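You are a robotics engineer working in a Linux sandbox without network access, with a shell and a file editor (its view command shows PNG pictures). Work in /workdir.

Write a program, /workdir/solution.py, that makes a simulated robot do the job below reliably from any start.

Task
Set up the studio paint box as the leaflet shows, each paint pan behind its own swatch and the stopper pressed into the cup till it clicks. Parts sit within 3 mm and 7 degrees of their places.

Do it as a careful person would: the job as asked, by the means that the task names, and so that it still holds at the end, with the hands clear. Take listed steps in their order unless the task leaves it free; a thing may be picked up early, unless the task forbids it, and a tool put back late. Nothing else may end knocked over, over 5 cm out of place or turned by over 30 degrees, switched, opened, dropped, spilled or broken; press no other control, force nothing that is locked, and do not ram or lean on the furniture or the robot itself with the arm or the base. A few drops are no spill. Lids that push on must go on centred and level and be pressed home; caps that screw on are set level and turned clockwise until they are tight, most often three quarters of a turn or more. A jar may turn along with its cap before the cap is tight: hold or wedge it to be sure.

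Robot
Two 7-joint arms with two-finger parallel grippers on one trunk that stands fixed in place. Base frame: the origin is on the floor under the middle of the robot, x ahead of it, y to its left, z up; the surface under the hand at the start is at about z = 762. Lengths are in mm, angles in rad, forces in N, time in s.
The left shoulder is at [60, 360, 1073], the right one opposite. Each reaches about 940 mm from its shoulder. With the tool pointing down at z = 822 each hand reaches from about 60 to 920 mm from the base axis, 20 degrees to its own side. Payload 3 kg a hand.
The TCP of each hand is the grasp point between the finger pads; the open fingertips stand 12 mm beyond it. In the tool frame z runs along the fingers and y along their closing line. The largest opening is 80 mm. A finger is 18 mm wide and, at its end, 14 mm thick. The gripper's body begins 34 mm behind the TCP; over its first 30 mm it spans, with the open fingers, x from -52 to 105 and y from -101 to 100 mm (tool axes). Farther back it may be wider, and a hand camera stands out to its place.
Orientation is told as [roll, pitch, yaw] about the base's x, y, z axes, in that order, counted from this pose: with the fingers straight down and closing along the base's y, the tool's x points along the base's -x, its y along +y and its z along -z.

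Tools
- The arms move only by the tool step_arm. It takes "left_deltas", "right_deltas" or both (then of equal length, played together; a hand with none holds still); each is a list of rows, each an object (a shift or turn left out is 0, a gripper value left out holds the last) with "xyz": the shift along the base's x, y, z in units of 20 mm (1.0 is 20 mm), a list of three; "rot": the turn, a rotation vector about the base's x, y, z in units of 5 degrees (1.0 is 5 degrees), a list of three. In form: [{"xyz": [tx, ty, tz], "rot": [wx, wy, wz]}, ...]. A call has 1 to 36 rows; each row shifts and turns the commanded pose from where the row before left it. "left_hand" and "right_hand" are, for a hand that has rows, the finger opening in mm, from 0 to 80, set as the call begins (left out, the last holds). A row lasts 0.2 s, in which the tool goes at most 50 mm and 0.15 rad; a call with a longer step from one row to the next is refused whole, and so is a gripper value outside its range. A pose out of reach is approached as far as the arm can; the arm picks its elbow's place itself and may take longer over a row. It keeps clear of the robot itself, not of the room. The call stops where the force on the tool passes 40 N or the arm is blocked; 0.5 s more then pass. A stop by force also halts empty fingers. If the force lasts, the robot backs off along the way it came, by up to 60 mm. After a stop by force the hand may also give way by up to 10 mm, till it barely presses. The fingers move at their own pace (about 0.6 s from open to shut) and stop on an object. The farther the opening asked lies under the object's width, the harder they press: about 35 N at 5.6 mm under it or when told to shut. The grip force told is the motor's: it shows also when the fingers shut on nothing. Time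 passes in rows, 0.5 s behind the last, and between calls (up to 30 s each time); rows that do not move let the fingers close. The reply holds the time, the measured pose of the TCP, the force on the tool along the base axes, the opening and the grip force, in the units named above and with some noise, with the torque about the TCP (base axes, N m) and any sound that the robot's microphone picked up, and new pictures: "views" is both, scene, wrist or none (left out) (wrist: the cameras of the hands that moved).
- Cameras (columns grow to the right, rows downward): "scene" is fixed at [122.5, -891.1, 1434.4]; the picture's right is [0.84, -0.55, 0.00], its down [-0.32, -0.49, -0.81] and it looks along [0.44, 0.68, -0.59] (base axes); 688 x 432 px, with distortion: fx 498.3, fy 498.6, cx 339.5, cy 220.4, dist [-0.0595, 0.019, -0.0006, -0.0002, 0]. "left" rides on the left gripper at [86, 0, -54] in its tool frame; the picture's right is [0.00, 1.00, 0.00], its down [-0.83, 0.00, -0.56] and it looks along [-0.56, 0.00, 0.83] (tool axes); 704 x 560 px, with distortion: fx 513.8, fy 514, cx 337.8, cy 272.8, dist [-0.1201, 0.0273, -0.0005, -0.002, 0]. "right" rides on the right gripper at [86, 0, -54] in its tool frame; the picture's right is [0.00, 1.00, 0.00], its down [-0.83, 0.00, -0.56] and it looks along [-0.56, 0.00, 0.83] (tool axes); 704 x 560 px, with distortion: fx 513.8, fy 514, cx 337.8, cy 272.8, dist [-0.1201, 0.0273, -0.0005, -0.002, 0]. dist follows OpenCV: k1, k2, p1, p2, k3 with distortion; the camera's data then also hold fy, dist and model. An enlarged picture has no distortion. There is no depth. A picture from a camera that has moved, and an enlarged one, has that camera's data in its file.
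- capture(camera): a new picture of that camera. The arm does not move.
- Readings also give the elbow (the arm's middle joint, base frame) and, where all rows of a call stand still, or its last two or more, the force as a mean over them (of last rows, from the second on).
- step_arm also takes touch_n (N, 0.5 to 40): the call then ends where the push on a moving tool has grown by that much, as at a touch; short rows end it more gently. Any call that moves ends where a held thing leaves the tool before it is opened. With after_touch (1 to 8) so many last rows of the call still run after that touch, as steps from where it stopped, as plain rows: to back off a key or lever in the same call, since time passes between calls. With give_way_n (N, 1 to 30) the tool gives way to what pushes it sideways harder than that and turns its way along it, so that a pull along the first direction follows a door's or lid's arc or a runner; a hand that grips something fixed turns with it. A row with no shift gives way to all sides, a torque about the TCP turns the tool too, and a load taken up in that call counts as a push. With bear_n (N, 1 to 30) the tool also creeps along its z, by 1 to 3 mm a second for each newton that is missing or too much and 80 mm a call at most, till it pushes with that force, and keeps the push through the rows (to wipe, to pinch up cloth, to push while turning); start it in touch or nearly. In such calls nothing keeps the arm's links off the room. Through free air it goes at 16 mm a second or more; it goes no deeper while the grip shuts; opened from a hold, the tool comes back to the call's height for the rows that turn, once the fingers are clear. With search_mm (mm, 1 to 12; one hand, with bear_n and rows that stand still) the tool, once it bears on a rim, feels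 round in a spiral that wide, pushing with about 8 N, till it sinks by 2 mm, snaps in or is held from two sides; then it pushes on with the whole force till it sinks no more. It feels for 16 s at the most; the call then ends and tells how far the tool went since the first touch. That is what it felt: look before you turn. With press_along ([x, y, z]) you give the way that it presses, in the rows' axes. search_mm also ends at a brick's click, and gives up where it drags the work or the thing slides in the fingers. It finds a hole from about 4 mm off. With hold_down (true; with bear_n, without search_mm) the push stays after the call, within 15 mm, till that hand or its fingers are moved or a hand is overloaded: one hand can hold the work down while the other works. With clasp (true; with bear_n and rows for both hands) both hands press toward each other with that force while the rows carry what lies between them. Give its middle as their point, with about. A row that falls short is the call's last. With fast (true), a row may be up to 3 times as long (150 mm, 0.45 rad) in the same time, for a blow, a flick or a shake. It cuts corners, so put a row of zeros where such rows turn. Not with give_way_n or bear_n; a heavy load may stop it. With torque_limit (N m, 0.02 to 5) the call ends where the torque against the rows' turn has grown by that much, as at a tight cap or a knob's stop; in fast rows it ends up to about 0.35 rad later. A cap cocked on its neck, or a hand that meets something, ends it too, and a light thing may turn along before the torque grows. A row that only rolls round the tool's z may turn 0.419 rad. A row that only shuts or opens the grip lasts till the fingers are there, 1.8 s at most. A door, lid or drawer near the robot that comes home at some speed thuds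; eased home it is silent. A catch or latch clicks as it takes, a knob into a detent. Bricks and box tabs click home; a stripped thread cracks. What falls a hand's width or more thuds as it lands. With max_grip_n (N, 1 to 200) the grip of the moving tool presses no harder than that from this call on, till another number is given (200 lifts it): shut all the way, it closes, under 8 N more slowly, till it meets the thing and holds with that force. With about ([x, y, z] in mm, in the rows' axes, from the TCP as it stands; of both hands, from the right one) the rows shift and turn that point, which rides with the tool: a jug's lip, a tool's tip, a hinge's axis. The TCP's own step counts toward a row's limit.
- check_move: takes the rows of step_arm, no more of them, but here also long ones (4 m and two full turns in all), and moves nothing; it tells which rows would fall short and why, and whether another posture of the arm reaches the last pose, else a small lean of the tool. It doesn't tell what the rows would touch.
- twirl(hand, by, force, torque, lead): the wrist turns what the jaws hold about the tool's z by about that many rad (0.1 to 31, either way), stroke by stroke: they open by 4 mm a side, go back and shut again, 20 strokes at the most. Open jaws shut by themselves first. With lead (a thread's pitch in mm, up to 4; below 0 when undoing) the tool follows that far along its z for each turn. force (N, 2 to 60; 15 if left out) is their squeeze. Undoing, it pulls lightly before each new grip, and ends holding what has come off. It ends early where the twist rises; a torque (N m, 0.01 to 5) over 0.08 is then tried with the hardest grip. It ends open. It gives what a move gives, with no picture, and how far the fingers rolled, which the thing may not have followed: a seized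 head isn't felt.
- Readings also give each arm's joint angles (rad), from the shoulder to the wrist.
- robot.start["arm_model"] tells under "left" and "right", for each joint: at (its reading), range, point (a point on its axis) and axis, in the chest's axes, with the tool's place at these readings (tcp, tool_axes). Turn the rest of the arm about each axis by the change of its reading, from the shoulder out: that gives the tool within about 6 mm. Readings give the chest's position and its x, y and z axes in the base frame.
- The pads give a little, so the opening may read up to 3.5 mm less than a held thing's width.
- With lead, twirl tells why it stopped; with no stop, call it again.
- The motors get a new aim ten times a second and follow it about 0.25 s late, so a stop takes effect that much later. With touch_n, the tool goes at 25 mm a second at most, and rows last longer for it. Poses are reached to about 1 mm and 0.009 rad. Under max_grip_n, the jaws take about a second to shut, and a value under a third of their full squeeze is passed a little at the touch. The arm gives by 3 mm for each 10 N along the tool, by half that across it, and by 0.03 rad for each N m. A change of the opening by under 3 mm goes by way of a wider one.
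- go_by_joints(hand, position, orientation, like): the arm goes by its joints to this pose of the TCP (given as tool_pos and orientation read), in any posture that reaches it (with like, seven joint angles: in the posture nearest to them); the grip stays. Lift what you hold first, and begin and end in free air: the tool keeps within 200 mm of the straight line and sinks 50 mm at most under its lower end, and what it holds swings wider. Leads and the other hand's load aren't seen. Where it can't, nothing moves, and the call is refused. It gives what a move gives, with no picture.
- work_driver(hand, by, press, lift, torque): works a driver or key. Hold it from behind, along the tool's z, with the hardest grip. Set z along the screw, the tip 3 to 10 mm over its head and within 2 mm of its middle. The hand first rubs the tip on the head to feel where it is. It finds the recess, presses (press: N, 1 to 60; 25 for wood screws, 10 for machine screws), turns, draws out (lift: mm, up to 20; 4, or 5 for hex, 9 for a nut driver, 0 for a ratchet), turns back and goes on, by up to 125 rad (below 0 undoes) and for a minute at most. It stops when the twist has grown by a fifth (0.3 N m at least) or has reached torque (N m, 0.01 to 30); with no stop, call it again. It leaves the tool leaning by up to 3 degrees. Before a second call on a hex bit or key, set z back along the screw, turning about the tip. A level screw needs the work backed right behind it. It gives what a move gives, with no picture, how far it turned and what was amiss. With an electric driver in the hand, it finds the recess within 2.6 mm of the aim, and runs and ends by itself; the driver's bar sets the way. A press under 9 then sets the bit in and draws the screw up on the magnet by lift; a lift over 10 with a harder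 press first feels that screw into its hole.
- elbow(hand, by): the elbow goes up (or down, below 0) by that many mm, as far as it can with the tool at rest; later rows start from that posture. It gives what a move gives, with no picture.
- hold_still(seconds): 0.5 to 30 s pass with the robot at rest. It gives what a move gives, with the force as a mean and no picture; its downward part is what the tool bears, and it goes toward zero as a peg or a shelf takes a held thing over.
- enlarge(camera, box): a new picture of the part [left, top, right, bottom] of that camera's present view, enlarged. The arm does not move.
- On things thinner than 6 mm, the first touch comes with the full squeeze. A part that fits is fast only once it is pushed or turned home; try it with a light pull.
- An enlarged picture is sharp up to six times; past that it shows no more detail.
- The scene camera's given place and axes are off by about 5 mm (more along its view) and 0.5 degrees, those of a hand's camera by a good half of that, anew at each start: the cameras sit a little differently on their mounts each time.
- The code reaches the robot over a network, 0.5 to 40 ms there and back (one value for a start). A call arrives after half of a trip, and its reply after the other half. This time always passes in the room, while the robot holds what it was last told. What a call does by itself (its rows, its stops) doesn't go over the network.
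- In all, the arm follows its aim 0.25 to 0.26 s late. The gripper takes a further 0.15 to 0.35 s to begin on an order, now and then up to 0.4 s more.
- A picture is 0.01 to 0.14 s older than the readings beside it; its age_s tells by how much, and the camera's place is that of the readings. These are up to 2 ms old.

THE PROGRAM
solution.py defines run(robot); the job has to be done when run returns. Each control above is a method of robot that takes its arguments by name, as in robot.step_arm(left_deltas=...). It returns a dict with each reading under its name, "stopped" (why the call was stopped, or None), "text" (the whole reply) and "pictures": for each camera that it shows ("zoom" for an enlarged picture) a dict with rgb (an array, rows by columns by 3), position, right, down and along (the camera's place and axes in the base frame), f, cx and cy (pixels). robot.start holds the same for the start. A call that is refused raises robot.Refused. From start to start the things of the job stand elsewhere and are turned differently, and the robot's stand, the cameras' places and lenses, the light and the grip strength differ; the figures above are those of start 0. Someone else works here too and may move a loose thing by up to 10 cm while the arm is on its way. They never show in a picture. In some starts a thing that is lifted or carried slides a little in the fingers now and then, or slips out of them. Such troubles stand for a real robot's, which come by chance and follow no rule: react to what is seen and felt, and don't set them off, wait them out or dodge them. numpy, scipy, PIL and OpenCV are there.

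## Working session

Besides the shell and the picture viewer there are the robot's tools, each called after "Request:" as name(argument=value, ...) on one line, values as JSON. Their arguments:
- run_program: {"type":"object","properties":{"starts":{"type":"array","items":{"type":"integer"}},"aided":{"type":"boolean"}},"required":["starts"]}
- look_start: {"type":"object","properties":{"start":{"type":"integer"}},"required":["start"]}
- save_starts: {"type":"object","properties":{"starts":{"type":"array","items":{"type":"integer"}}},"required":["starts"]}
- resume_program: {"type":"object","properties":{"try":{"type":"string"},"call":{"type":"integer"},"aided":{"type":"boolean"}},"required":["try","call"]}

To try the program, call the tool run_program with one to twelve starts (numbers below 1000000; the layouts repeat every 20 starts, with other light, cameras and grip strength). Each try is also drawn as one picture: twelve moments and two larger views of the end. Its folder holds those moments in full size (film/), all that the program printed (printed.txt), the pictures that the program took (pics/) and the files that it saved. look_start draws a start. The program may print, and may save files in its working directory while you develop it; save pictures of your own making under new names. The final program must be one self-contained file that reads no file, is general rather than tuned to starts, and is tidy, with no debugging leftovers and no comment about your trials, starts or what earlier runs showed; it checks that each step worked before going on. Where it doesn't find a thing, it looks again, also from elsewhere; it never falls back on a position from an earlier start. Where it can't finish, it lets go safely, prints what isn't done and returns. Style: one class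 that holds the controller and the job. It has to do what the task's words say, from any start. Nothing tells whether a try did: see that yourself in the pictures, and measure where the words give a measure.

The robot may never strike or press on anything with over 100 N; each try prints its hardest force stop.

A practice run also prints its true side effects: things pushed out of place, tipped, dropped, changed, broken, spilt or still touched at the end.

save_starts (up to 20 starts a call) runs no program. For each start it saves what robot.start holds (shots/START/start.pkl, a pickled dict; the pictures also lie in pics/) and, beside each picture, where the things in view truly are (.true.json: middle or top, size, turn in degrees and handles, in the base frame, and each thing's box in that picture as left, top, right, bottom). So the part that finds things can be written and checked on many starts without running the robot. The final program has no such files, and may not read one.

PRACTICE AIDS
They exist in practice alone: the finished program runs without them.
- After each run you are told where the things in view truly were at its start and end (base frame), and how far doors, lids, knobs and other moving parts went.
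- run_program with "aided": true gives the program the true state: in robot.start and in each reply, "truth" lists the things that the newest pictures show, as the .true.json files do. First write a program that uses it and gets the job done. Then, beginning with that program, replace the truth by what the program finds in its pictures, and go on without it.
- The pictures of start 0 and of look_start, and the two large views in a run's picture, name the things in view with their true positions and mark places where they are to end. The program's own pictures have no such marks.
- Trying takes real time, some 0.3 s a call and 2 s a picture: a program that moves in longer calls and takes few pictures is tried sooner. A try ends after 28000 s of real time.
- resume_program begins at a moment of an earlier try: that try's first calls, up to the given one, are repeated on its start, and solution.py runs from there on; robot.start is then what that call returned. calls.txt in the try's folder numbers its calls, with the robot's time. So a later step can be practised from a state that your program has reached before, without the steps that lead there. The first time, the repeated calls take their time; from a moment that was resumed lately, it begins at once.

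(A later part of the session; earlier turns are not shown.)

```bash
cd /workdir; cat src/job.py
```

```text
# ---------------------------------------------------------------- the job

REACH = 706             # longest stretch from shoulder to wrist that is planned with
LOOK_BACK = 50          # how far the hand stands back from a grip to look at the part
CARRY = 28              # height of a carried part over the box
YIELD = 0.3             # how far the arm gives for each newton
HOVER = 14              # height of a part over its seat while it is measured in the fingers
LOOKOUTS = [(-270, 45), (300, 45), (0, -130), (-260, -120), (290, -120), (-270, 150), (330, 150),
            (0, 40), (-420, 20), (450, 20)]     # places round the box at which parts are looked for
SPOTS = list(product(range(-200, 201, 50), (-140, -190)))       # places in front of the box to set a part down


class Mishap(Exception):
    """A step did not go as planned."""


class PaintBoxJob:
    def __init__(self, robot):
        self.robot = robot
        self.parts = parts_in_order()
        *self.pans, _, self.cup, self.stopper, _ = self.parts
        self.box = self.leaflet = None
        self.table = 762.0
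        self.load = None        # the part in the fingers
        self.sounds = ""
        self.reply = robot.start
        self.arms = [self.describe_arm("right", -1), self.describe_arm("left", 1)]

    def run(self):
        try:
            self.get_ready()
            for _ in range(3):
                for part in self.parts:
                    if not part.home:
                        self.bring_home(part)
                if self.inspect():
                    break
        except (Mishap, self.robot.Refused) as trouble:
            print("Cannot go on:", trouble)
        self.stand_back()
        undone = [part.name for part in self.parts if not part.home]
        print("Not done: " + ", ".join(undone) if undone else "The paint box is set up.")

    # ------------------------------------------------------------ readings and motion

    def describe_arm(self, name, side):
        start = self.robot.start
        shot = start["pictures"][name]
        shoulder = np.add(start["chest position"], start["arm_model"][name]["point"][1])
        return Record(name=name, side=side, shoulder=shoulder, lens=camera_of(shot), parked=False, white=None,
                      tints={part.name: part.tint for part in self.parts},
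                      bias=shot["position"] - (self.reading(name) @ MOUNT)[:3, 3], drift=np.zeros(6), fix=pose())

    def reading(self, name):
        roll, pitch, yaw = np.degrees(self.reply[name + "_orientation"])
        return pose(self.reply[name + "_tool_pos"], yaw, pitch, roll) @ DOWN

    @property
    def tool(self):
        """The working hand's pose, as its camera's place tells it."""
        return advanced(self.reading(self.arm.name), self.arm.drift)

    @property
    def opening(self):
        return self.reply[self.arm.name + "_gripper_width"]

    def step(self, rows, opening=None, **options):
        """Play rows with the working hand and keep track of its load. Tells whether the call was stopped."""
        options[self.arm.name + "_deltas"] = rows
        if opening is not None:
            options[self.arm.name + "_hand"] = float(opening)
        self.reply = self.robot.step_arm(**options)
        self.sounds += self.reply.get("heard") or ""
        part = self.load
        if part:
            part.pose = self.tool @ part.hold
            if self.opening < part.width - 5:
                self.load = None
                self.lose(part, "slipped out of the fingers")
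        return self.reply["stopped"] is not None

    def set_fingers(self, opening):
        self.step([{"xyz": [0, 0, 0]}] * 3, opening)

    def bearing(self, arm, point):
        return np.degrees(np.arctan2(point[1] - arm.shoulder[1], point[0] - arm.shoulder[0]))

    def coordinates(self, arm, tool):
        """A tool pose as place, lean and yaw, and how far that yaw is from the middle of the wrist's range."""
        upright = tool @ DOWN
        lean = np.cross((0, 0, 1), upright[:3, 2])
        lean *= np.radians(angle((0, 0, 1), upright[:3, 2])) / max(norm(lean), 1e-9)
        middle = self.bearing(arm, tool[:3, 3]) - 45 * arm.side
        twist = (heading(nudge(np.r_[0, 0, 0, -lean]) @ upright) - middle + 180) % 360 - 180
        return np.r_[tool[:3, 3], lean, middle + twist], twist

    def strain(self, arm, tool):
        """How awkward a pose is for an arm; infinite where it is out of reach."""
        coordinates, twist = self.coordinates(arm, tool)
        axis = tool[:3, 2]
        flange = tool[:3, 3] - 207 * axis - arm.shoulder
        outward = flange - (flange @ axis) * axis
        stretch = norm(flange - 88 * outward / norm(outward))
        lean = norm(coordinates[3:6])
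        if not 280 < stretch < REACH or abs(twist) > min(140, 175 - 110 * lean) or tool[0, 3] < 300:
            return np.inf
        return 2 * (stretch / REACH) ** 6 + 2 * (twist / 140) ** 2 + 6 * lean

    def path(self, way, stride):
        """Poses from the present one along some waypoints, at most a stride apart."""
        stops = [self.coordinates(self.arm, tool)[0] for tool in [self.tool, *way]]
        poses = []
        for a, b in zip(stops, stops[1:]):
            turn = norm(b[3:6] - a[3:6]) + np.radians(abs(b[6] - a[6]))
            for c in np.linspace(a, b, int(max(norm(b[:3] - a[:3]) / stride, turn / 0.14)) + 2)[1:]:
                poses.append(advanced(pose(c[:3], c[6]) @ DOWN, np.r_[0, 0, 0, c[3:6]]))
        return poses

    def move(self, *way, stride=40, rest=1, opening=None, **options):
        """Go along waypoints. Tells whether something stopped the hand."""
        poses = [self.tool] + self.path(way, stride)
        steps = [gap(a, b) for a, b in zip(poses, poses[1:])] + [np.zeros(6)] * rest
        rows = [{"xyz": (s[:3] / 20).tolist(), "rot": (np.degrees(s[3:]) / 5).tolist()} for s in steps]
        return any(self.step(rows[k:k + 36], opening, **options) for k in range(0, len(rows), 36))

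    def feel(self, goal, stride=1.5):
        """Go slowly to a pose, or until something is touched."""
        return self.move(goal, stride=stride, rest=0, touch_n=7)

    def settle(self, goal, within):
        for _ in range(4):
            error = gap(self.tool, goal)
            if norm(error[:2]) < within and abs(error[2]) < 2 * within and norm(error[3:]) < 0.012:
                return
            self.move(goal, stride=15, rest=0)
        if distance(self.tool, goal) > 3:
            raise Mishap("the hand does not come to its place")

    def hand_solids(self, opening):
        return PALM + fingers(round(opening))

    def known_parts(self, *but):
        """Solids of the parts whose places are known."""
        return [s for part in self.parts if part.pose is not None and all(part is not other for other in but)
                for s in moved(part.shape.solids, part.pose)]

    def surroundings(self, *but):
        return self.known_parts(*but) + ([] if self.box is None else moved(BOX.solids, self.box))

    def obstacles(self, floor, *but):
        """The surroundings, the leaflet with room to spare and all that lies under a floor."""
        solids = self.surroundings(*but) + [block((0, 1300), (-1000, 800), (floor - 100, floor))]
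        if self.leaflet is not None:
            for shift in ((-3, -3, 0), (3, -3, 0)):
                solids += moved(LEAFLET.solids, self.leaflet @ pose(shift))
        return solids

    def travel(self, goal, opening=None):
        """Go to a pose in free air: straight if that is clear, else higher up or nearer the robot."""
        if opening is None and norm(gap(self.tool, goal) / (4, 4, 4, 0.03, 0.03, 0.03)) < 1:
            return
        body = self.hand_solids(max(self.opening, opening or 0))
        if self.load:
            body = body + moved(self.load.shape.solids, self.load.hold)
        around = self.obstacles(self.table + 25, self.load)
        ends = (self.tool, goal)
        top = max(end[2, 3] for end in ends)
        ways = [[goal]]
        for back, rise in sorted(product((0, 40, 80, 140), (0, 15, 40, 80, 140)), key=sum):
            a, b = (raised(end, top + rise - end[2, 3]) for end in ends)
            ways.append([a, *[pose((-back, 0, 0)) @ end for end in (a, b) if back], b, goal])
        for way in ways:
            poses = [tool for tool in self.path(way, 12) if min(distance(tool, end) for end in ends) > 6]
            if all(apart(moved(body, tool), around, 2) for tool in poses):
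                if self.move(*way, stride=30 if self.load else 45, rest=2, opening=opening):
                    raise Mishap("the hand was stopped on its way")
                return
        raise Mishap("there is no clear way")

    def park(self):
        self.travel(pose((400, 500 * self.arm.side, 1000)) @ DOWN)
        self.arm.parked = True

    def use(self, arm):
        """Work with one arm, the other standing aside."""
        for other in self.arms:
            if other is not arm and not other.parked:
                self.arm = other
                self.park()
        self.arm, arm.parked = arm, False

    # ------------------------------------------------------------ looking

    def picture(self, of=None):
        """A view from the working hand, enlarged on some points if they are given."""
        arm = self.arm
        if of is None:
            shot = self.robot.capture(camera=arm.name)["pictures"][arm.name]
        else:
            size = np.array(arm.lens.rgb.shape[1::-1])
            uv = project(arm.lens, of, self.tool @ MOUNT @ arm.fix).clip(0, size)
            half = size * np.clip((np.ptp(uv, axis=0) / size).max() * 0.75, 0.1, 0.5)
            middle = ((uv.min(0) + uv.max(0)) / 2).clip(half, size - half)
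            window = np.r_[middle - half, middle + half].astype(int).tolist()
            shot = self.robot.enlarge(camera=arm.name, box=window)["pictures"]["zoom"]
        view = camera_of(shot)
        view.mounted = pose(-arm.bias) @ view.eye
        view.eye = view.mounted @ arm.fix
        arm.drift = gap(self.reading(arm.name), view.mounted @ inv(MOUNT))
        view.fingers = moved(fingers(round(self.opening)), self.tool)
        return view

    def viewpoint(self, arm, target, depth, turn, lean, roll=0):
        """The tool pose whose camera faces a target, its line of sight leaning from the vertical."""
        yaw = self.bearing(arm, target) - turn * arm.side
        eye = pose(yaw=yaw, pitch=CAMERA_TILT - lean) @ DOWN @ MOUNT @ pose(yaw=roll)
        eye[:3, 3] = target - depth * eye[:3, 2]
        return eye @ inv(MOUNT)

    def can_stand(self, arm, tool, around):
        return self.strain(arm, tool) < np.inf and apart(moved(self.hand_solids(80), tool), around, 15)

    def aim(self, target, depth, turn=0, leans=(15, 25, 35, 45), arms=None):
        """Point a camera at a target. Tells whether one can be."""
        around = self.obstacles(self.table + 50)
        arms = arms or sorted(self.arms, key=lambda arm: norm(target - arm.shoulder) - 60 * (arm is self.arm))
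        for arm, lean in product(arms, leans):
            tool = self.viewpoint(arm, target, depth, turn, lean)
            if self.can_stand(arm, tool, around):
                self.use(arm)
                self.travel(tool, None if self.load else 80)
                return True
        return False

    def see_box(self, view):
        """Measure the box by its labels. Tells whether the picture shows it."""
        others = self.known_parts()
        fits = [] if self.box is None else [refine(BOX, self.box, view, others)]
        if not fits or fits[0].score < 0.7:
            guesses = sightings(BOX, view, self.table + BOX_HEIGHT, 3)
            fits = [fit for fit in (refine(BOX, guess.pose, view, others) for guess in guesses) if fit.share > 0.4]
        fit = max(fits, key=lambda fit: fit.score, default=None)
        if fit is None or fit.score < 0.6:
            return False
        self.put_box(fit.pose)
        return True

    def put_box(self, T):
        if self.box is not None:
            for part in self.parts:
                if part.home:
                    part.pose = T @ inv(self.box) @ part.pose
        self.box = T

    def find_box(self, arms=None):
        places = [(x, y, self.table) for y in (-200, 50, -450) for x in (630, 450, 800)]
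        for target in places if self.box is None else [self.box[:3, 3], *places]:
            if self.aim(np.array(target), 430, leans=(30, 40), arms=arms) and self.see_box(self.picture()):
                return
        raise Mishap("the box is not to be seen")

    def find_leaflet(self):
        places = np.array(list(product(range(-200, 201, 5), range(90, 300, 4), [0.0])))
        for u, depth in ((70, 480), (0, 520), (140, 440), (-70, 520)):
            target = apply(self.box, (u, 150, 40))
            turn = self.bearing(self.arm, target) * self.arm.side
            if self.aim(target, depth, turn, (55, 65), [self.arm]):
                view = self.picture()
                ground = apply(pose((*self.box[:2, 3], self.table), -90), places + (u, 0, 0))
                guess = brightest_outline(LEAFLET, view, ground, range(-102, -77, 2))
                fit = refine(LEAFLET, guess, view, self.surroundings(), (6, 4, 2, 1.5))
                if fit.score > 0.5:
                    self.leaflet = fit.pose
                    return
        raise Mishap("the leaflet is not to be seen")

    def calibration_poses(self):
        """Some views of the labels from directions that differ as much as the arm allows."""
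        around = self.obstacles(self.table + 70)
        tools = [self.viewpoint(self.arm, apply(self.box, (u, -45, 0)), *settings) for u in (-85, 0)
                 for settings in product((180, 270), (0, -50, 45, 90), (20, 38, 55), (0, -35, 35))]
        tools = [tool for tool in tools
                 if angle(tool[:3, 2], (0, 0, -1)) < 30 and self.can_stand(self.arm, tool, around)]
        chosen = tools[:1]
        while len(chosen) < min(7, len(tools)):
            chosen.append(max(tools, key=lambda tool: min(
                norm(gap(tool, other) / (350, 350, 350, 1, 1, 1)) for other in chosen)))
        return sorted(chosen, key=lambda tool: -self.arm.side * self.coordinates(self.arm, tool)[1])

    def calibrate(self):
        """Find how the working hand's camera sits on its mount, and what it takes for white."""
        for _ in range(3):
            views, edges = [], []
            for tool in self.calibration_poses():
                self.travel(tool, 80)
                view = self.picture()
                if self.see_box(view):
                    views.append(view)
                    edges.append(find_edges(BOX, self.box, view, (), 0.7))
            if len(views) >= 4:
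                def residual(x):
                    return np.concatenate([misfit(found, self.box @ nudge(x[:6]), view, view.mounted @ nudge(x[6:]))
                                           for found, view in zip(edges, views)])
< truncated lines 307-465 >
                else:
                    misses += 1

    def rummage(self, part, view, target):
        """Look through the middle of a wide view, square by square, for a lost part that may have fallen over."""
        squares = [np.r_[target[:2] + shift, self.box[2, 3] + 4] for shift in product((0, -100, 100), repeat=2)]
        for centre in sorted(squares, key=lambda centre: norm(centre - part.last_seen)):
            fit = self.fit_tumbled(part, view, centre, 52)
            if fit and self.measure_tumbled(part, fit.pose):
                return

    def search(self, parts, near=None):
        """Look from place after place until the given parts are found."""
        targets = [apply(self.box, (u, v, -15)) for u, v in LOOKOUTS]
        if near is not None:
            targets = [np.r_[near[:2], self.table + 10], *sorted(targets, key=lambda target: norm(target - near))]
        looks = [(target, turn) for turn in (0, 50) for target in targets]
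        for target, turn in looks if near is None else [(targets[0], 0), (targets[0], 70), *looks[1:]]:
            if all(part.pose is not None for part in parts):
                return
            if self.aim(target, 330, turn):
                view = self.picture()
                self.scan(view)
                for part in parts:
                    if part.pose is None and part.last_seen is not None and part.shape.tumbled:
                        self.rummage(part, view, target)

    def forget(self, part):
        part.last_seen, part.pose, part.home = part.pose[:3, 3], None, False

    def lose(self, part, how):
        self.forget(part)
        raise Mishap(f"the {part.name} {how}")

    # ------------------------------------------------------------ planning

    def holds(self, part, T, floor, ways, ignoring=()):
        """For some pairs of arm and grip, the easiest clear way to have the fingers round a part that lies at T."""
        around, found = self.obstacles(floor, part, *ignoring), []
        turns = np.array(part.shape.turns)
        for arm, grip in ways:
            tools = T @ turns @ grip.pose
            above = (tools[:, 2, :3] @ corners(self.hand_solids(grip.width)).T).min(1) + tools[:, 2, 3] > floor
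            strains = {k: self.strain(arm, tools[k]) for k in np.flatnonzero(above & (tools[:, 2, 2] < -0.6))}
            for cost, k, play in sorted((strain + (6 - play) / 2, k, play)
                                        for k, strain in strains.items() if strain < np.inf for play in (6, 4, 2.5)):
                opening = min(grip.width + 2 * play, 80)
                if all(apart(moved(self.hand_solids(opening), backed(tools[k], by)), around, 0.7)
                       for by in (0, 15, 30, LOOK_BACK)):
                    found.append(Record(arm=arm, grip=grip, turn=turns[k], tool=tools[k], opening=opening,
                                        cost=cost + grip.cost))
                    break
        return sorted(found, key=lambda hold: hold.cost)

    def carry(self, part, holds, T, floor):
        """The easiest way, if any, to have the part at T with the same arm and grip as one of some holds."""
        ends = self.holds(part, T, floor, [(hold.arm, hold.grip) for hold in holds])
        return min((Record(pick=hold, put=end, cost=hold.cost + end.cost, spot=None)
                    for hold in holds for end in ends if end.arm is hold.arm and end.grip is hold.grip),
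                   key=lambda carry: carry.cost, default=None)

    def free_spots(self, part, lean):
        """Poses on the table with room round them, the part leaning by some angle; those on its way come first."""
        around, seat = self.surroundings(part), self.box @ part.seat
        places = sorted((pose(apply(self.box, (u, v, -BOX_HEIGHT))) for u, v in SPOTS),
                        key=lambda place: distance(place, part.pose) + distance(place, seat))
        attitudes = [pose(**{axis: side * lean}) for axis in ("roll", "pitch") for side in (-1, 1)] if lean else STAY
        for place, yaw, attitude in product(places, (0, 60, -60), attitudes):
            spot = place @ pose(yaw=heading(seat) + yaw) @ attitude
            spot = raised(spot, self.table - lowest(part.shape.solids, spot))
            if apart(moved(part.shape.solids, spot), around, 20):
                yield spot

    def relay(self, part, picks, puts=None):
        """How to set a part down on a free spot: upright and in reach of some puts, or else nearer upright."""
        present = 15 * round(tilt(part.pose) / 15) if part.shape.tumbled else 0
        for lean in range(max(present - 90, 0), present + 1, 15):
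            plans = []
            for spot in self.free_spots(part, lean):
                plan = self.carry(part, picks, spot, self.table - 1)
                onward = self.carry(part, puts, spot, self.table - 1) if plan and puts and not lean else plan
                if onward:
                    plan.spot = spot
                    plan.cost += onward.cost + distance(spot, part.pose) / 200
                    plans.append(plan)
                if len(plans) == 10:
                    break
            if plans:
                return min(plans, key=lambda plan: plan.cost)
        return None

    def plan(self, part, aside=False, ignoring=()):
        """How to move a part: to its seat if one grip does it, else to a spot where it is gripped anew."""
        shape, lying = part.shape, part.pose
        if tilt(lying) < 3:
            lying = pose(lying[:3, 3], heading(lying))
        floor = min(lowest(shape.solids, lying), self.table + 10) - 1
        seat = raised(self.box @ part.seat, 3 if shape is BRUSH else 0.5)
        puts = self.holds(part, seat, self.table, product(self.arms, shape.grips))[:4]
        for grips in ([shape.grips] if tilt(lying) < 30 else []) + [shape.grips + shape.spare_grips]:
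            picks = self.holds(part, lying, floor, product(self.arms, grips), ignoring)
            plans = [None if aside else self.carry(part, picks, seat, self.table)]
            if picks and puts and (plans[0] is None or plans[0].cost > 12):
                plans.append(self.relay(part, picks, None if aside else puts))
            if any(plans):
                return min(filter(None, plans), key=lambda plan: plan.cost)
        return None

    # ------------------------------------------------------------ handling

    def grasp(self, part, aside):
        """Plan a part's move, look at it closely and take it. Gives the plan."""
        plan = self.plan(part, aside)
        for _ in range(3):
            if plan is None:
                return None
            self.use(plan.pick.arm)
            self.travel(backed(plan.pick.tool, LOOK_BACK), 80)
            if not self.measure(part, part.pose):
                self.lose(part, "is not where it was")
            plan = self.plan(part, aside)
            if plan and plan.pick.arm is self.arm and norm(gap(self.tool, plan.pick.tool)[3:]) < 0.3:
                break
        else:
            raise Mishap(f"no grip on the {part.name} can be settled on")
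        pick = plan.pick
        top = apply(inv(pick.tool) @ part.pose, corners(part.shape.solids))[:, 2].min()
        over = backed(pick.tool, FINGERTIP - top + 6)
        self.move(backed(pick.tool, LOOK_BACK - 10), over, stride=20, opening=pick.opening)
        self.settle(over, 0.8)
        touched = self.feel(pick.tool, 2)
        if distance(self.tool, pick.tool) > 3.5:
            self.lose(part, "cannot be reached round")
        push = max(self.reply[self.arm.name + "_contact_force"][2], 0)
        if touched or push > 1.5:
            self.move(raised(self.tool, 1 + YIELD * push), rest=0)
        self.set_fingers(0)
        if not -4 < self.opening - pick.grip.width < 2:
            self.set_fingers(pick.opening)
            self.lose(part, "is not between the fingers")
        part.hold, part.width, part.home, self.load = inv(pick.grip.pose), self.opening, False, part
        part.pose = self.tool @ part.hold
        return plan

    def aloft(self, part, T, least=0):
        """The tool pose that holds the part at carrying height over T."""
        return raised(T, max(self.box[2, 3] + CARRY - lowest(part.shape.solids, T), least)) @ inv(part.hold)

    def lift(self, part):
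        if self.move(raised(self.tool, 10), self.aloft(part, part.pose, 20), stride=10, rest=0):
            raise Mishap(f"the {part.name} does not come up")

    def check_box(self, part, turn):
        """With the part on its way, measure the box from over the labels nearest its seat."""
        tool = self.aloft(part, self.box @ part.seat @ turn, 20)
        u, v, _ = apply(inv(self.box), tool[:3, 3])
        shift = self.box[:3, :3] @ (np.clip(u, -116, 25) - u, np.clip(v, -46, 0) - v, 0)
        self.travel(pose(shift) @ tool)
        if not self.see_box(self.picture()):
            self.find_box([self.arm])

    def lower(self, part, T):
        """Bring the part over T and down by touch. Gives how far over T it has stopped."""
        def tool(height):
            return raised(T @ inv(part.hold), height)

        self.travel(self.aloft(part, T, HOVER + 6))
        self.feel(tool(HOVER), 5)
        self.measure_in_fingers(part)
        self.move(tool(POCKET_DEPTH + 3), stride=10, rest=0)
        self.settle(tool(POCKET_DEPTH + 3), 0.5)
        self.feel(tool(-3))
        return part.pose[2, 3] - T[2, 3]

    def press(self):
        """Push the stopper home. Tells whether it has clicked."""
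        for force in (15, 30):
            self.step([{"xyz": [0, 0, 0]}] * (force // 2), bear_n=force)
            if "snap" in self.sounds or "click" in self.sounds:
                return True
        return False

    def let_go(self, opening):
        self.load = None
        self.set_fingers(opening)
        self.move(backed(self.tool, 20), backed(self.tool, LOOK_BACK), stride=10, rest=2)

    def sits_right(self, part):
        """Whether a part, as last measured, is in its seat."""
        seat = self.box @ part.seat
        askew = min(max(angle((seat @ turn)[:3, k], part.pose[:3, k]) for k in part.shape.axes)
                    for turn in part.shape.turns)
        off = gap(seat, part.pose)
        return norm(off[:2]) < 2.2 and abs(off[2]) < 3 and askew < 5

    def set_down(self, part, plan):
        """Put the part on a spot. One that is let go leaning falls onto its next side and has to be found again."""
        spot = plan.spot @ plan.put.turn
        self.travel(self.aloft(part, spot, 20))
        self.feel(raised(spot @ inv(part.hold), 10), 5)
        self.feel(raised(spot @ inv(part.hold), -6))
        self.let_go(min(plan.put.opening, part.width + 9))
        if tilt(plan.spot) > 1 or not self.measure(part, part.pose):
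            self.forget(part)

    def seat(self, part, plan):
        """Put the part in its seat and see that it sits right."""
        self.sounds = ""
        for _ in range(3):
            self.check_box(part, plan.put.turn)
            if self.lower(part, self.box @ part.seat @ plan.put.turn) < (7 if part.shape is STOPPER else 4):
                break
            self.lift(part)
        else:
            raise Mishap(f"the {part.name} does not go into its seat")
        fast = part.shape is not STOPPER or self.press()
        self.let_go(min(plan.put.opening, part.width + 9))
        if not self.measure(part, part.pose):
            self.lose(part, "is not where it was let go")
        part.home = fast and self.sits_right(part)

    def transfer(self, part, aside=False):
        """Move a part once. Tells whether there was a way to."""
        plan = self.grasp(part, aside)
        if plan:
            self.lift(part)
            (self.seat if plan.spot is None else self.set_down)(part, plan)
        return plan is not None

    def clear_round(self, part):
        """Move aside a loose neighbour that keeps the hand from a part. Tells whether there was one."""
        loose = [other for other in self.parts if other is not part and other.pose is not None and not other.home]
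        loose = sorted(loose, key=lambda other: distance(other.pose, part.pose))[:3]
        return any(self.plan(part, ignoring=group) and any(self.transfer(other, aside=True) for other in group)
                   for group in [[other] for other in loose] + [loose])

    def make_safe(self):
        """Set down what the hand holds and draw the hand back."""
        part = self.load
        if part:
            self.lift(part)
            held = Record(arm=self.arm, grip=Record(pose=inv(part.hold), width=part.width, cost=0), cost=0)
            plan = self.relay(part, [held])
            if plan:
                self.set_down(part, plan)
            else:
                self.feel(raised(self.tool, self.table - 3 - lowest(part.shape.solids, part.pose)), 2)
                self.let_go(min(part.width + 9, 80))
                self.forget(part)
        room = lowest(self.hand_solids(self.opening), self.tool) - self.table
        if room < 75:
            self.move(raised(self.tool, 75 - room), stride=15)

    def bring_home(self, part):
        for _ in range(12):
            try:
                self.make_safe()
                if part.pose is None:
                    self.search([part], part.last_seen)
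                if part.pose is None:
                    break
                if not (self.transfer(part) or self.clear_round(part)):
                    self.lose(part, "cannot be gripped where it lies")
            except Mishap as trouble:
                print("Trying again:", trouble)
            if part.home:
                return
        raise Mishap(f"the {part.name} cannot be put in its place")

    # ------------------------------------------------------------ before and after

    def get_ready(self):
        self.find_box([self.arms[0]])
        self.table = self.box[2, 3] - BOX_HEIGHT
        self.find_leaflet()
        for arm in self.arms:
            self.use(arm)
            self.calibrate()
            self.table = self.box[2, 3] - BOX_HEIGHT
        self.search(self.parts)

    def inspect(self):
        """Look at every part once more; the cup is told by the stopper in it. Tells whether all are in their seats."""
        if not (self.aim(apply(self.box, (0, 20, 0)), 320) and self.see_box(self.picture())):
            self.find_box()
        for part in self.parts[::-1]:
            if part is self.cup and self.stopper.home:
                continue
            if not self.measure(part, self.box @ part.seat):
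                self.forget(part)
            part.home = part.pose is not None and self.sits_right(part)
        return all(part.home for part in self.parts)

    def stand_back(self):
        for action in (self.make_safe, self.park):
            try:
                action()
            except (Mishap, self.robot.Refused) as trouble:
                print("While standing back:", trouble)


def run(robot):
    PaintBoxJob(robot).run()
```

```bash
cd /workdir; sed -n 300,470p src/job.py
```

```text
                if self.see_box(view):
                    views.append(view)
                    edges.append(find_edges(BOX, self.box, view, (), 0.7))
            if len(views) >= 4:
                def residual(x):
                    return np.concatenate([misfit(found, self.box @ nudge(x[:6]), view, view.mounted @ nudge(x[6:]))
                                           for found, view in zip(edges, views)])
                weight, x = np.concatenate([found.weight for found in edges]), np.zeros(12)
                for soft in (3, 1, 0.5):
                    x = solve(residual, weight, (10, 10, 10, 0.1, 0.1, 0.1, 3, 3, 3, 0.006, 0.006, 0.006), soft, x)
                if np.percentile(abs(residual(x))[weight > 0.5], 90) < 0.7:
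                    self.arm.fix = nudge(x[6:])
                    self.put_box(self.box @ nudge(x[:6]))
                    if self.read_swatches(views):
                        return
            self.find_box([self.arm])
        raise Mishap("the camera cannot be calibrated")

    def read_swatches(self, views):
        """Give each pan the tint of its swatch, taken against the paper on both sides. Tells whether all show."""
        whites = []
        for view in views:
            view.eye = view.mounted @ self.arm.fix
        for pan, (u, v) in zip(self.pans, SWATCHES):
            swatch = apply(self.box, circle(3, 0.4, (u, v)))
            paper = apply(self.box, [(u + side, v + along, 0.4) for side in (-14.2, 14.2) for along in (-6, -4, -2)])
            colours = [(colour_at(view, swatch), colour_at(view, paper)) for view in views
                       if visible(view, np.vstack([swatch, paper])).all()]
            if not colours:
                return False
            self.arm.tints[pan.name] = np.median([colour / white for colour, white in colours], 0)
            whites += [white for _, white in colours]
        self.arm.white = np.median(whites, 0)
        return True

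    def unlikeness(self, part, colours, brightness=0.3):
        return colour_gap(colours, self.arm.white * self.arm.tints[part.name], brightness)

    def name_by_colour(self, shape, T, view, others):
        """The part of some shape whose colour shows at a pose, if any. Paint is taken against the pan's white rim."""
        if shape is PAN or shape is WHITE_PAN:
            paint, rim = apply(T, PAN_PAINT), apply(T, PAN_RIM)
            shown = visible(view, paint, others) & visible(view, rim, others)
            colours = self.arm.white * colours_at(view, paint) / np.maximum(colours_at(view, rim), 1)
            gaps = [(self.unlikeness(pan, np.median(colours[shown], 0), 0.6), pan) for pan in self.pans if shown.any()]
        else:
            face = apply(T, shape.face)
            shown = visible(view, face, others)
            gaps = [(self.unlikeness(part, colours_at(view, face))[shown].mean(), part)
                    for part in self.parts if part.shape is shape and shown.any()]
        unlike, part = min(gaps, key=lambda pair: pair[0], default=(np.inf, None))
        return part if unlike < 0.5 and part.shape is shape else None

    def recognise(self, shape, guess, others):
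        """Look closely for a shape near a pose. Gives the fit, with the part that is there, if any."""
        view = self.picture(apply(guess, corners(shape.solids)))
        upright = refine(shape, guess, view, others, freedom=UPRIGHT)
        free = refine(shape, upright.pose, view, others)
        fit = free if free.score > upright.score + 0.03 else upright
        fit.part = self.name_by_colour(shape, fit.pose, view, others) if fit.score > 0.6 and fit.share > 0.25 else None
        fit.view = view
        return fit

    def rests(self, shape, T):
        """Whether a pose is at a height at which a part can lie: on the table, a tray, the box or a pan."""
        u, v, _ = apply(inv(self.box), T[:3, 3])
        highest = BOX_HEIGHT + 16 if abs(u) < 165 and abs(v) < 110 else 30
        return -5 < lowest(shape.solids, T) - self.table < highest

    def off_colour(self, part, T, view, others):
        """How far the colours within a part's outline are from those that it would show at some pose."""
        inner = apply(T, part.shape.tumbled.inner)
        colours, shown = colours_at(view, inner), visible(view, inner, others)
        gaps = self.unlikeness(part, colours)
        if part.shape is PAN:
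            painted = hidden(inner, view.eye[:3, 3], moved(PAINT_LAYER, T), 0)
            gaps = np.where(painted, gaps, colour_gap(colours, self.arm.white))
        elif part.shape is WHITE_PAN and angle(T[:3, 2], view.eye[:3, 3] - T[:3, 3]) < 80:
            gaps += -0.15 if shows_seam(view, T, *PAN_SEAM) else 0.15
        return gaps[shown].mean() if shown.any() else 1.0

    def fit_tumbled(self, part, view, centre, span, guesses=()):
        """The best fit, round some point, of a part that may lie any way up; None if there is no good one."""
        shape, others = part.shape.tumbled, self.surroundings(part)
        grid = level_grid(centre, span + 35, 1.5)
        usable = visible(view, grid.reshape(-1, 3), self.known_parts(part)).reshape(grid.shape[:2])
        colours = colours_at(view, grid)
        unlike = self.unlikeness(part, colours)
        if part.shape is PAN:
            unlike = np.minimum(unlike, colour_gap(colours, self.arm.white))
        bonus = -cv2.blur(np.where(usable, unlike, 1.0), (9, 9)) - (abs(grid - centre).max(2) > span)
        fits = [refine(shape, guess, view, others, (2.5, 1.5, 1, 0.7, 0.6))
                for guess in [*guesses, *tumbled_sightings(shape, view, grid, usable, bonus, 30)]]
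        for fit in fits:
            fit.merit = fit.score - self.off_colour(part, fit.pose, view, others)
        return max((fit for fit in fits if fit.merit > 0.45 and fit.share > 0.25 and self.rests(shape, fit.pose)),
                   key=lambda fit: fit.merit, default=None)

    def measure_tumbled(self, part, guess):
        view = self.picture(apply(guess, corners(part.shape.solids)))
        fit = self.fit_tumbled(part, view, apply(guess, part.shape.tumbled.middle), 10, [guess])
        if fit:
            part.pose = fit.pose
        return fit is not None

    def measure(self, part, guess):
        """Look closely at where a part should be. Tells whether it is there."""
        if part.shape.tumbled and tilt(guess) > 15:
            return self.measure_tumbled(part, guess)
        fit = self.recognise(part.shape, guess, self.surroundings(part))
        if fit.part is part:
            part.pose = fit.pose
        return fit.part is part

    def measure_in_fingers(self, part):
        """See how the part sits in the fingers, for it may have slid."""
        view = self.picture(apply(part.pose, corners(part.shape.solids)))
        others = self.surroundings(part)
        fits = [refine(part.shape, part.pose, view, others, (1.5, 1, 0.7, 0.6))]
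        for x, z, pitch in product((0, -5, 5), (0, 4), (0, -12, 12)):
            if fits[-1].score > 0.9:
                break
            slid = pose((x, 0, 8 + z), pitch=pitch) @ pose((0, 0, -8))
            fits.append(refine(part.shape, self.tool @ slid @ part.hold, view, others))
        fit = max(fits, key=lambda fit: fit.score)
        if fit.score < 0.45:
            raise Mishap(f"the {part.name} does not sit in the fingers as it should")
        part.hold, part.pose = inv(self.tool) @ fit.pose, fit.pose

    def vacant(self, T):
        return all(part.pose is None or distance(part.pose, T) > 15 for part in self.parts)

    def leads(self, shape, view, level):
        """Poses in a wide view at which a loose part of some shape may lie, by its outline and its colour."""
        parts, leads = [part for part in self.parts if part.shape is shape and not part.home], []
        for guess in sightings(shape, view, level - corners(shape.solids)[:, 2].min(), 24) if parts else []:
            colours = colours_at(view, np.array([apply(guess.pose @ slide, shape.face) for slide in shape.slides]))
            unlike = np.min([self.unlikeness(part, colours).mean(-1) for part in parts], 0)
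            leads.append(Record(shape=shape, pose=guess.pose @ shape.slides[unlike.argmin()],
                                merit=guess.score - unlike.min()))
        return [lead for lead in leads if lead.merit > 0.42]

    def convinces(self, fit):
        """Whether a fit is good enough to take a part as found."""
        part = fit.part
        if part is None or part.home or fit.share < 0.45 or not self.rests(part.shape, fit.pose):
            return False
        if fit.score < (0.75 if part.pose is None else 0.85):
            return False
        if part.shape is WHITE_PAN:     # only the seam round its paint tells it from a pan that lies upside down
            return shows_seam(fit.view, fit.pose, *PAN_SEAM)
        if part.shape is BRUSH:         # the other brushes on the desk have longer handles
            butt = apply(fit.pose, [(-84, 0, 0), (-94, 0, 0)])
            return visible(fit.view, butt).all() and colour_gap(*colours_at(fit.view, butt)) > 0.2
        return True

    def scan(self, view):
        """Find, in a wide view, the upright loose parts that lie where none is known to."""
        leads = [lead for shape in SHAPES for lead in self.leads(shape, view, self.table + 12)]
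        settled, misses = [], 0
        for lead in sorted(leads, key=lambda lead: -lead.merit):
            if misses < 3 and self.vacant(lead.pose) and any(part.pose is None for part in self.parts):
                fit = self.recognise(lead.shape, lead.pose, self.surroundings())
                if self.convinces(fit) and fit.part.name not in settled:
                    fit.part.pose = fit.pose
                    settled.append(fit.part.name)
                else:
                    misses += 1

    def rummage(self, part, view, target):
        """Look through the middle of a wide view, square by square, for a lost part that may have fallen over."""
```

```bash
cd /workdir; cat src/geo.py src/shapes.py
```

```text
"""Sets up the studio paint box: twelve pans, the dish, the cup, its stopper and the brush.

Things are found by fitting their edges to the hand cameras' pictures. Each part is measured before
it is picked and again in the fingers, lowered by touch, and looked at once more after it is let go.
"""
from functools import lru_cache
from itertools import product
from types import SimpleNamespace as Record

import cv2
import numpy as np
from numpy.linalg import inv, norm
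from scipy.spatial import ConvexHull
from scipy.spatial.transform import Rotation


# ---------------------------------------------------------------- geometry
# Poses are 4 x 4 matrices. Lengths are in mm; yaw, pitch and roll are in degrees.

def pose(xyz=(0, 0, 0), yaw=0.0, pitch=0.0, roll=0.0):
    T = np.eye(4)
    T[:3, :3] = Rotation.from_euler("ZYX", [yaw, pitch, roll], degrees=True).as_matrix()
    T[:3, 3] = xyz
    return T


def nudge(x):
    """The pose of a shift x[:3] with a rotation vector x[3:6]."""
    T = pose(x[:3])
    T[:3, :3] = cv2.Rodrigues(np.asarray(x[3:6], float))[0]
    return T


def gap(A, B):
    """Shift and rotation vector, along the base's axes, that lead from pose A to pose B."""
    return np.r_[B[:3, 3] - A[:3, 3], Rotation.from_matrix(B[:3, :3] @ A[:3, :3].T).as_rotvec()]


def advanced(T, x):
    """T after a shift and a turn about its own origin, both along the base's axes."""
    T = T.copy()
    T[:3, :3] = nudge(x)[:3, :3] @ T[:3, :3]
    T[:3, 3] += x[:3]
    return T


def raised(T, by):
    return pose((0, 0, by)) @ T


def backed(tool, by):
    return tool @ pose((0, 0, -by))


def apply(T, points):
    return np.asarray(points, float) @ T[:3, :3].T + T[:3, 3]


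def heading(T):
    return np.degrees(np.arctan2(T[1, 0], T[0, 0]))


def angle(a, b):
    return np.degrees(np.arccos(np.clip(np.dot(a, b) / norm(a) / norm(b), -1, 1)))


def tilt(T):
    return angle(T[:3, 2], (0, 0, 1))


def distance(A, B):
    return norm(A[:3, 3] - B[:3, 3])


def ring(a, b, r, z, at=(0, 0)):
    """Rectangle with half sides a and b and corner radius r at height z, anticlockwise."""
    steps = 1 if r == 0 else 3 if r < 6 else 10
    loop = []
    for k, (sx, sy) in enumerate(((1, 1), (-1, 1), (-1, -1), (1, -1))):
        t = (k + np.linspace(0, 1, steps + 1)) * np.pi / 2
        loop.append(np.c_[sx * (a - r) + r * np.cos(t) + at[0],
                          sy * (b - r) + r * np.sin(t) + at[1], np.full(len(t), z)])
    return np.vstack(loop)


def circle(r, z, at=(0, 0)):
    t = np.linspace(0, 2 * np.pi, 40 if r > 6 else 20, endpoint=False)
    return np.c_[r * np.cos(t) + at[0], r * np.sin(t) + at[1], np.full(len(t), z)]


def trace(loop, step=1.2):
    """Evenly spaced points along a closed loop, and the loop's direction at each."""
    sides = np.roll(loop, -1, 0) - loop
    lengths = norm(sides, axis=1)
    ends = np.cumsum(lengths)
    s = np.arange(step / 2, ends[-1], step)
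    k = np.searchsorted(ends, s)
    along = sides[k] / lengths[k, None]
    return loop[k] + along * (s - ends[k] + lengths[k])[:, None], along


def marks(*loops):
    """Edge points, directions and contrasts of loops given as (loop, contrast)."""
    traced = [(*trace(loop), contrast) for loop, contrast in loops]
    return (np.vstack([points for points, _, _ in traced]), np.vstack([along for _, along, _ in traced]),
            np.concatenate([np.full(len(points), contrast) for points, _, contrast in traced]))


def solid(*loops):
    """The convex body round some loops: its corners, points along its edges and its bounding planes."""
    points = np.vstack(loops)
    hull = ConvexHull(points)
    edges = {tuple(sorted(pair)) for face in hull.simplices for pair in zip(face, np.roll(face, 1))}
    skin = np.vstack([np.linspace(points[i], points[j], min(int(norm(points[i] - points[j]) / 5) + 2, 60))
                      for i, j in edges])
    return Record(points=points[hull.vertices], skin=np.unique(skin.round(1), axis=0),
                  planes=np.unique(hull.equations.round(4), axis=0))


def block(x, y, z):
    return solid([(a, b, c) for a in x for b in y for c in z])


def moved(solids, T):
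    return [Record(points=apply(T, s.points), skin=apply(T, s.skin), planes=s.planes @ inv(T)) for s in solids]


def corners(solids):
    return np.vstack([s.points for s in solids])


def lowest(solids, T):
    return apply(T, corners(solids))[:, 2].min()


def heights(points, s):
    """How far each point lies above each bounding plane of a solid."""
    return points @ s.planes[:, :3].T + s.planes[:, 3]


def apart(some, others, margin):
    """Whether two sets of solids keep the margin between them."""
    bounds = np.array([(s.points.min(0), s.points.max(0)) for s in others]).reshape(-1, 2, 3)
    for a in some:
        near = ((bounds[:, 0] - margin < a.points.max(0)) & (bounds[:, 1] + margin > a.points.min(0))).all(1)
        for b in (others[k] for k in np.flatnonzero(near)):
            if heights(a.points, b).min(0).max() > margin:
                continue
            if min(heights(a.skin, b).max(1).min(), heights(b.skin, a).max(1).min()) < margin:
                return False
    return True


def hidden(points, eye, solids, margin):
    """Which points a solid, grown by the margin, hides from the eye."""
    hid = np.zeros(len(points), bool)
    for s in solids:
        height = heights(points, s) - margin
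        rate = (eye - points) @ s.planes[:, :3].T + 1e-9
        t = -height / rate
        hid |= np.where(rate < 0, t, 0).max(1).clip(0) < np.where(rate > 0, t, 1).min(1)
    return hid


# ---------------------------------------------------------------- the hand

DOWN = np.diag([-1.0, 1.0, -1.0, 1.0])          # the tool's axes with the fingers straight down
CAMERA_TILT = 34.18
MOUNT = pose((86, 0, -54), pitch=-CAMERA_TILT) @ pose(yaw=90)
FINGERTIP = 11.7                                # beyond the TCP
PALM = [solid(ring(20, 90, 0, -34), ring(22, 101, 0, -46), ring(28, 101, 0, -150)),
        block((20, 107), (-17, 17), (-105, -47)),
        block((-52, 0), (-18, 18), (-80, -44)),
        solid(ring(55, 55, 5, -105), ring(55, 55, 5, -260))]


@lru_cache(maxsize=None)
def fingers(opening):
    pad = ((0, FINGERTIP), (15, FINGERTIP), (17, -6), (0, -7))
    shank = ((5, -7), (17, -6), (26, -21), (26, -34), (8, -34))
    return [solid([(x, side * (opening / 2 + y), z) for x in (-9.3, 9.3) for y, z in profile])
            for side in (-1, 1) for profile in (pad, shank)]


def grip(height, yaw, width, cost, pitch=0, roll=0, shift=0, depth=0):
    """A way to hold a part: the fingertips go some depth past a height over its base, shifted along the pads."""
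    tool = pose((0, 0, height), yaw) @ pose((shift, 0, 0), pitch=pitch, roll=roll) @ DOWN
    return Record(pose=backed(tool, FINGERTIP - depth), width=width, cost=cost)


def top_grips(height, widths, shifts=(0,), pitches=(0, -15, 15), rolls=(0,)):
    """Grips on an upright part; its widths are given by the hand's yaw. A part yields to fingers that are rolled."""
    return [grip(height + 9 * abs(np.sin(np.radians(pitch))) + width / 2 * abs(np.sin(np.radians(roll))) / 2,
                 yaw, width, (abs(pitch) + abs(shift)) / 4 + abs(roll), pitch, roll, shift)
            for (yaw, width), pitch, roll, shift in product(widths.items(), pitches, rolls, shifts)]


def round_grips(height, widths, depths):
    """Grips from all round, for a part that has fallen over."""
    return [grip(height, yaw, width, 3 + k, pitch, depth=depth)
            for (yaw, width), pitch, (k, depth) in product(widths.items(), range(-165, 181, 15), enumerate(depths))]


# ---------------------------------------------------------------- the things
# A shape has solids, and for the pictures: marks (edges on its surface), the contrast of its silhouette,
# the outline of its top with the grain and yaws at which that is searched for, and the spread of its pose
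# about a guess. A part also has a face that shows its colours, slides that its outline leaves in doubt,
# turns that leave it the same, axes that have to lie as in its seat, and grips.

POCKET_DEPTH = 8
POCKETS = [(-116 + 31 * i, v) for v in (18, -46) for i in range(6)]
SWATCHES = [(u, v - 28.65) for u, v in POCKETS]
LABELS = marks(*[(ring(93, 9.5, 0, 0.4, (-38.5, v - 31.45)), -1) for v in (18, -46)],
               *[(ring(12.5, 5.6, 1, 0.4, at), 1) for at in SWATCHES[:-1]])
BOX_HEIGHT = 25.5
BOX = Record(solids=[block((-140, 140), (-88, 88), (-25, 0)),
                     *[block((u - 4.5, u + 4.5), (61, 79), (0, 15)) for u in (-85, 5)]],
             marks=LABELS, silhouette=None, outline=LABELS, grain=2.0, yaws=np.arange(-150, -30, 2.0),
             spread=(8, 8, 8, 0.02, 0.02, 0.1))

BOARD = apply(pose((0, 0, 8), roll=60), ring(210, 148.5, 0, 0, (0, 148.5)))
LEAFLET = Record(solids=[solid(BOARD, BOARD * (1, 1, 0))], marks=marks((BOARD, -1)), silhouette=None,
                 spread=(8, 8, 0.3, 0.001, 0.001, 0.03))

STAY = [pose()]
HALF_TURNS = [pose(), pose(yaw=180)]
ALL_TURNS = [pose(yaw=yaw) for yaw in range(0, 360, 15)]

PAN = Record(solids=[solid(ring(17.4, 11.4, 1, 0), ring(19, 13, 2, 1.4), ring(19, 13, 2, 16.2), ring(18, 12, 1.5, 17))],
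             marks=marks((ring(17.8, 11.8, 1.5, 17), 1)), silhouette=-1,
             outline=marks((ring(18.3, 12.3, 2, 17), 0)), grain=1.2, yaws=np.arange(0, 180, 6.0),
             face=circle(8, 17), slides=STAY, spread=(8, 8, 8, 0.04, 0.04, 0.15),
             turns=HALF_TURNS, axes=(0, 2), grips=top_grips(10, {90: 38, 0: 26}, (0, -5, 5)),
             spare_grips=round_grips(8.5, {90: 38, 0: 26}, (-2, -5))
             + top_grips(9, {90: 38, 0: 26}, (0, -7, 7), rolls=(-8, 8)))
PAN_RIM = trace(ring(18.4, 12.4, 2, 16.6), 3)[0]
PAN_PAINT = PAN_RIM * (0.83, 0.75, 1)
PAN_SEAM = PAN.marks[:2]
PAINT_LAYER = [block((-17.8, 17.8), (-11.8, 11.8), (16.9, 17))]
WHITE_PAN = Record(**{**vars(PAN), "marks": marks((ring(18.9, 12.9, 2, 16.3), -1))})

DISH_TOP = marks((ring(32, 21, 4, 18), -1), *[(ring(12.4, 16.4, 5.5, 17.8, (x, 0)), 1) for x in (-14.75, 14.75)])
DISH = Record(solids=[solid(ring(30.5, 19.5, 2.5, 0), ring(32, 21, 4, 1.5), ring(32, 21, 4, 18))],
              marks=DISH_TOP, silhouette=-1, outline=DISH_TOP, grain=1.8, yaws=np.arange(0, 180, 5.0),
              face=ring(29.5, 19, 4, 18), slides=STAY, spread=(8, 8, 8, 0.04, 0.04, 0.15),
              turns=HALF_TURNS, axes=(0, 2), grips=top_grips(10, {0: 42, 90: 64}, (0, -7, 7)),
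              spare_grips=round_grips(9, {0: 42, 90: 64}, (-2, -5))
              + top_grips(7, {0: 42}, (0, -20, 20), range(-30, 31, 15), (0, -7, 7))
              + top_grips(5, {90: 64}, (0, -10, 10), rolls=(-7, 7, -12, 12)))

CUP_RIM = marks((circle(21, 38), -1), (circle(18.8, 38), 1))
CUP = Record(solids=[solid(circle(19.8, 0), circle(21, 1.2), circle(21, 38))],
             marks=CUP_RIM, silhouette=-1, outline=CUP_RIM, grain=1.0, yaws=[0],
             face=circle(20, 38), slides=STAY, spread=(8, 8, 8, 0.04, 0.04, 1e-5),
             turns=ALL_TURNS, axes=(2,), grips=top_grips(24, {0: 42}), spare_grips=round_grips(19, {0: 42}, (6,)))

STOPPER = Record(solids=[solid(circle(16, 0), circle(17.6, 2), circle(17.6, 7)),
                         solid(circle(21.5, 7.4), circle(21.5, 11), circle(20.5, 12)),
                         solid(circle(8, 12), circle(8, 23.8), circle(7, 24.8))],
                 marks=None, silhouette=0, outline=marks((circle(21.5, 9.5), 0)), grain=1.5, yaws=[0],
                 face=circle(15, 12), slides=STAY, spread=(8, 8, 8, 0.04, 0.04, 1e-5),
                 turns=ALL_TURNS, axes=(2,), grips=top_grips(13.5, {0: 16}),
                 spare_grips=round_grips(9.5, {0: 43}, (5,)) + round_grips(19.5, {0: 16}, (4,)))

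BRUSH_PROFILE = [(-88, 2.8), (-80, 4.5), (42.3, 4.5), (64.3, 3.5), (70.5, 3.7), (88, 0.3)]
BRUSH_BANDS = [(x, tint) for xs, tint in (((-85, -60, -30, 0, 20, 39), (0.2, 0.28, 0.45)),
                                          ((46, 53, 61), (0.6, 0.6, 0.6)),
                                          ((68, 73, 78), (0.33, 0.21, 0.11))) for x in xs]
BRUSH = Record(solids=[solid(*[circle(r, x)[:, [2, 0, 1]] for x, r in BRUSH_PROFILE[a:b]])
                       for a, b in ((0, 3), (2, 4), (3, 6))],
               marks=None, silhouette=0,
               outline=marks((ring(64, 4.5, 0, 0), 0)), grain=1.8, yaws=np.arange(0, 180, 2.5),
               face=[(x, 0, 0) for x, _ in BRUSH_BANDS],
               slides=[turn @ pose((x, 0, 0)) for turn in HALF_TURNS for x in range(-20, 70, 2)],
               spread=(8, 4, 4, 1e-5, 0.03, 0.1),
               turns=[pose(roll=roll) for roll in range(-24, 25, 4)], axes=(0,),
               grips=[Record(pose=backed(pose((-14, 0, 0), yaw) @ DOWN, depth), width=9, cost=cost)
                      for yaw in (0, 180) for depth, cost in ((3, 0), (8, 2))], spare_grips=[])



def tumbled(shape, creases, attitudes):
    """A shape as it is looked for when it may lie any way up, with the creases of its underside."""
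    columns = zip(*[edges for edges in (shape.marks, marks(*[(loop, 0) for loop in creases])) if edges])
    inner = np.vstack([0.6 * s.points + 0.4 * s.points.mean(0) for s in shape.solids])
    return Record(solids=shape.solids, marks=[np.concatenate(column) for column in columns], inner=inner,
                  silhouette=shape.silhouette, spread=(8, 8, 8, 0.2, 0.2, 0.2), attitudes=attitudes,
                  middle=(0, 0, corners(shape.solids)[:, 2].mean()))


ROLLS = [pose(roll=roll) for roll in range(0, 181, 15)]
TUMBLES = ROLLS + [pose(pitch=pitch, roll=roll) for pitch in range(15, 180, 15) for roll in (0, 90)]
PAN.tumbled = tumbled(PAN, [ring(18.8, 12.8, 2, 1.2)], TUMBLES)
WHITE_PAN.tumbled = tumbled(WHITE_PAN, [ring(18.8, 12.8, 2, 1.2)], TUMBLES)
DISH.tumbled = tumbled(DISH, [ring(31.8, 20.8, 4, 1.3)], TUMBLES)
CUP.tumbled = tumbled(CUP, [circle(20.8, 1)], ROLLS)
STOPPER.tumbled = tumbled(STOPPER, [circle(17.4, 1.8)], ROLLS)
BRUSH.tumbled = None

SHAPES = (PAN, WHITE_PAN, DISH, CUP, STOPPER, BRUSH)
UPRIGHT = (1, 1, 1, 0.05, 0.05, 1)      # shares of the spread for a part that is taken to stand level

PAINTS = ("yellow", "orange", "red", "pink", "purple", "blue", "teal", "green", "beige", "brown", "black", "white")


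def parts_in_order():
    """The parts in the leaflet's order. A seat is a pose in the box's frame; a tint is a colour against white."""
    rows = [(paint + " pan", WHITE_PAN if paint == "white" else PAN, pose((u, v, -POCKET_DEPTH), 90), None)
            for paint, (u, v) in zip(PAINTS, POCKETS)]
    rows += [("dish", DISH, pose((98, -50, -POCKET_DEPTH)), (0.9, 0.9, 0.9)),
             ("cup", CUP, pose((98, 18, -POCKET_DEPTH)), (0.7, 0.7, 0.7)),
             ("stopper", STOPPER, pose((98, 18, 30.6 - POCKET_DEPTH)), (0.17, 0.38, 0.37)),
             ("brush", BRUSH, pose((-40, 70, 12.5)), [tint for _, tint in BRUSH_BANDS])]
    return [Record(name=name, shape=shape, seat=seat, tint=tint, pose=None, last_seen=None, home=False)
            for name, shape, seat, tint in rows]
```

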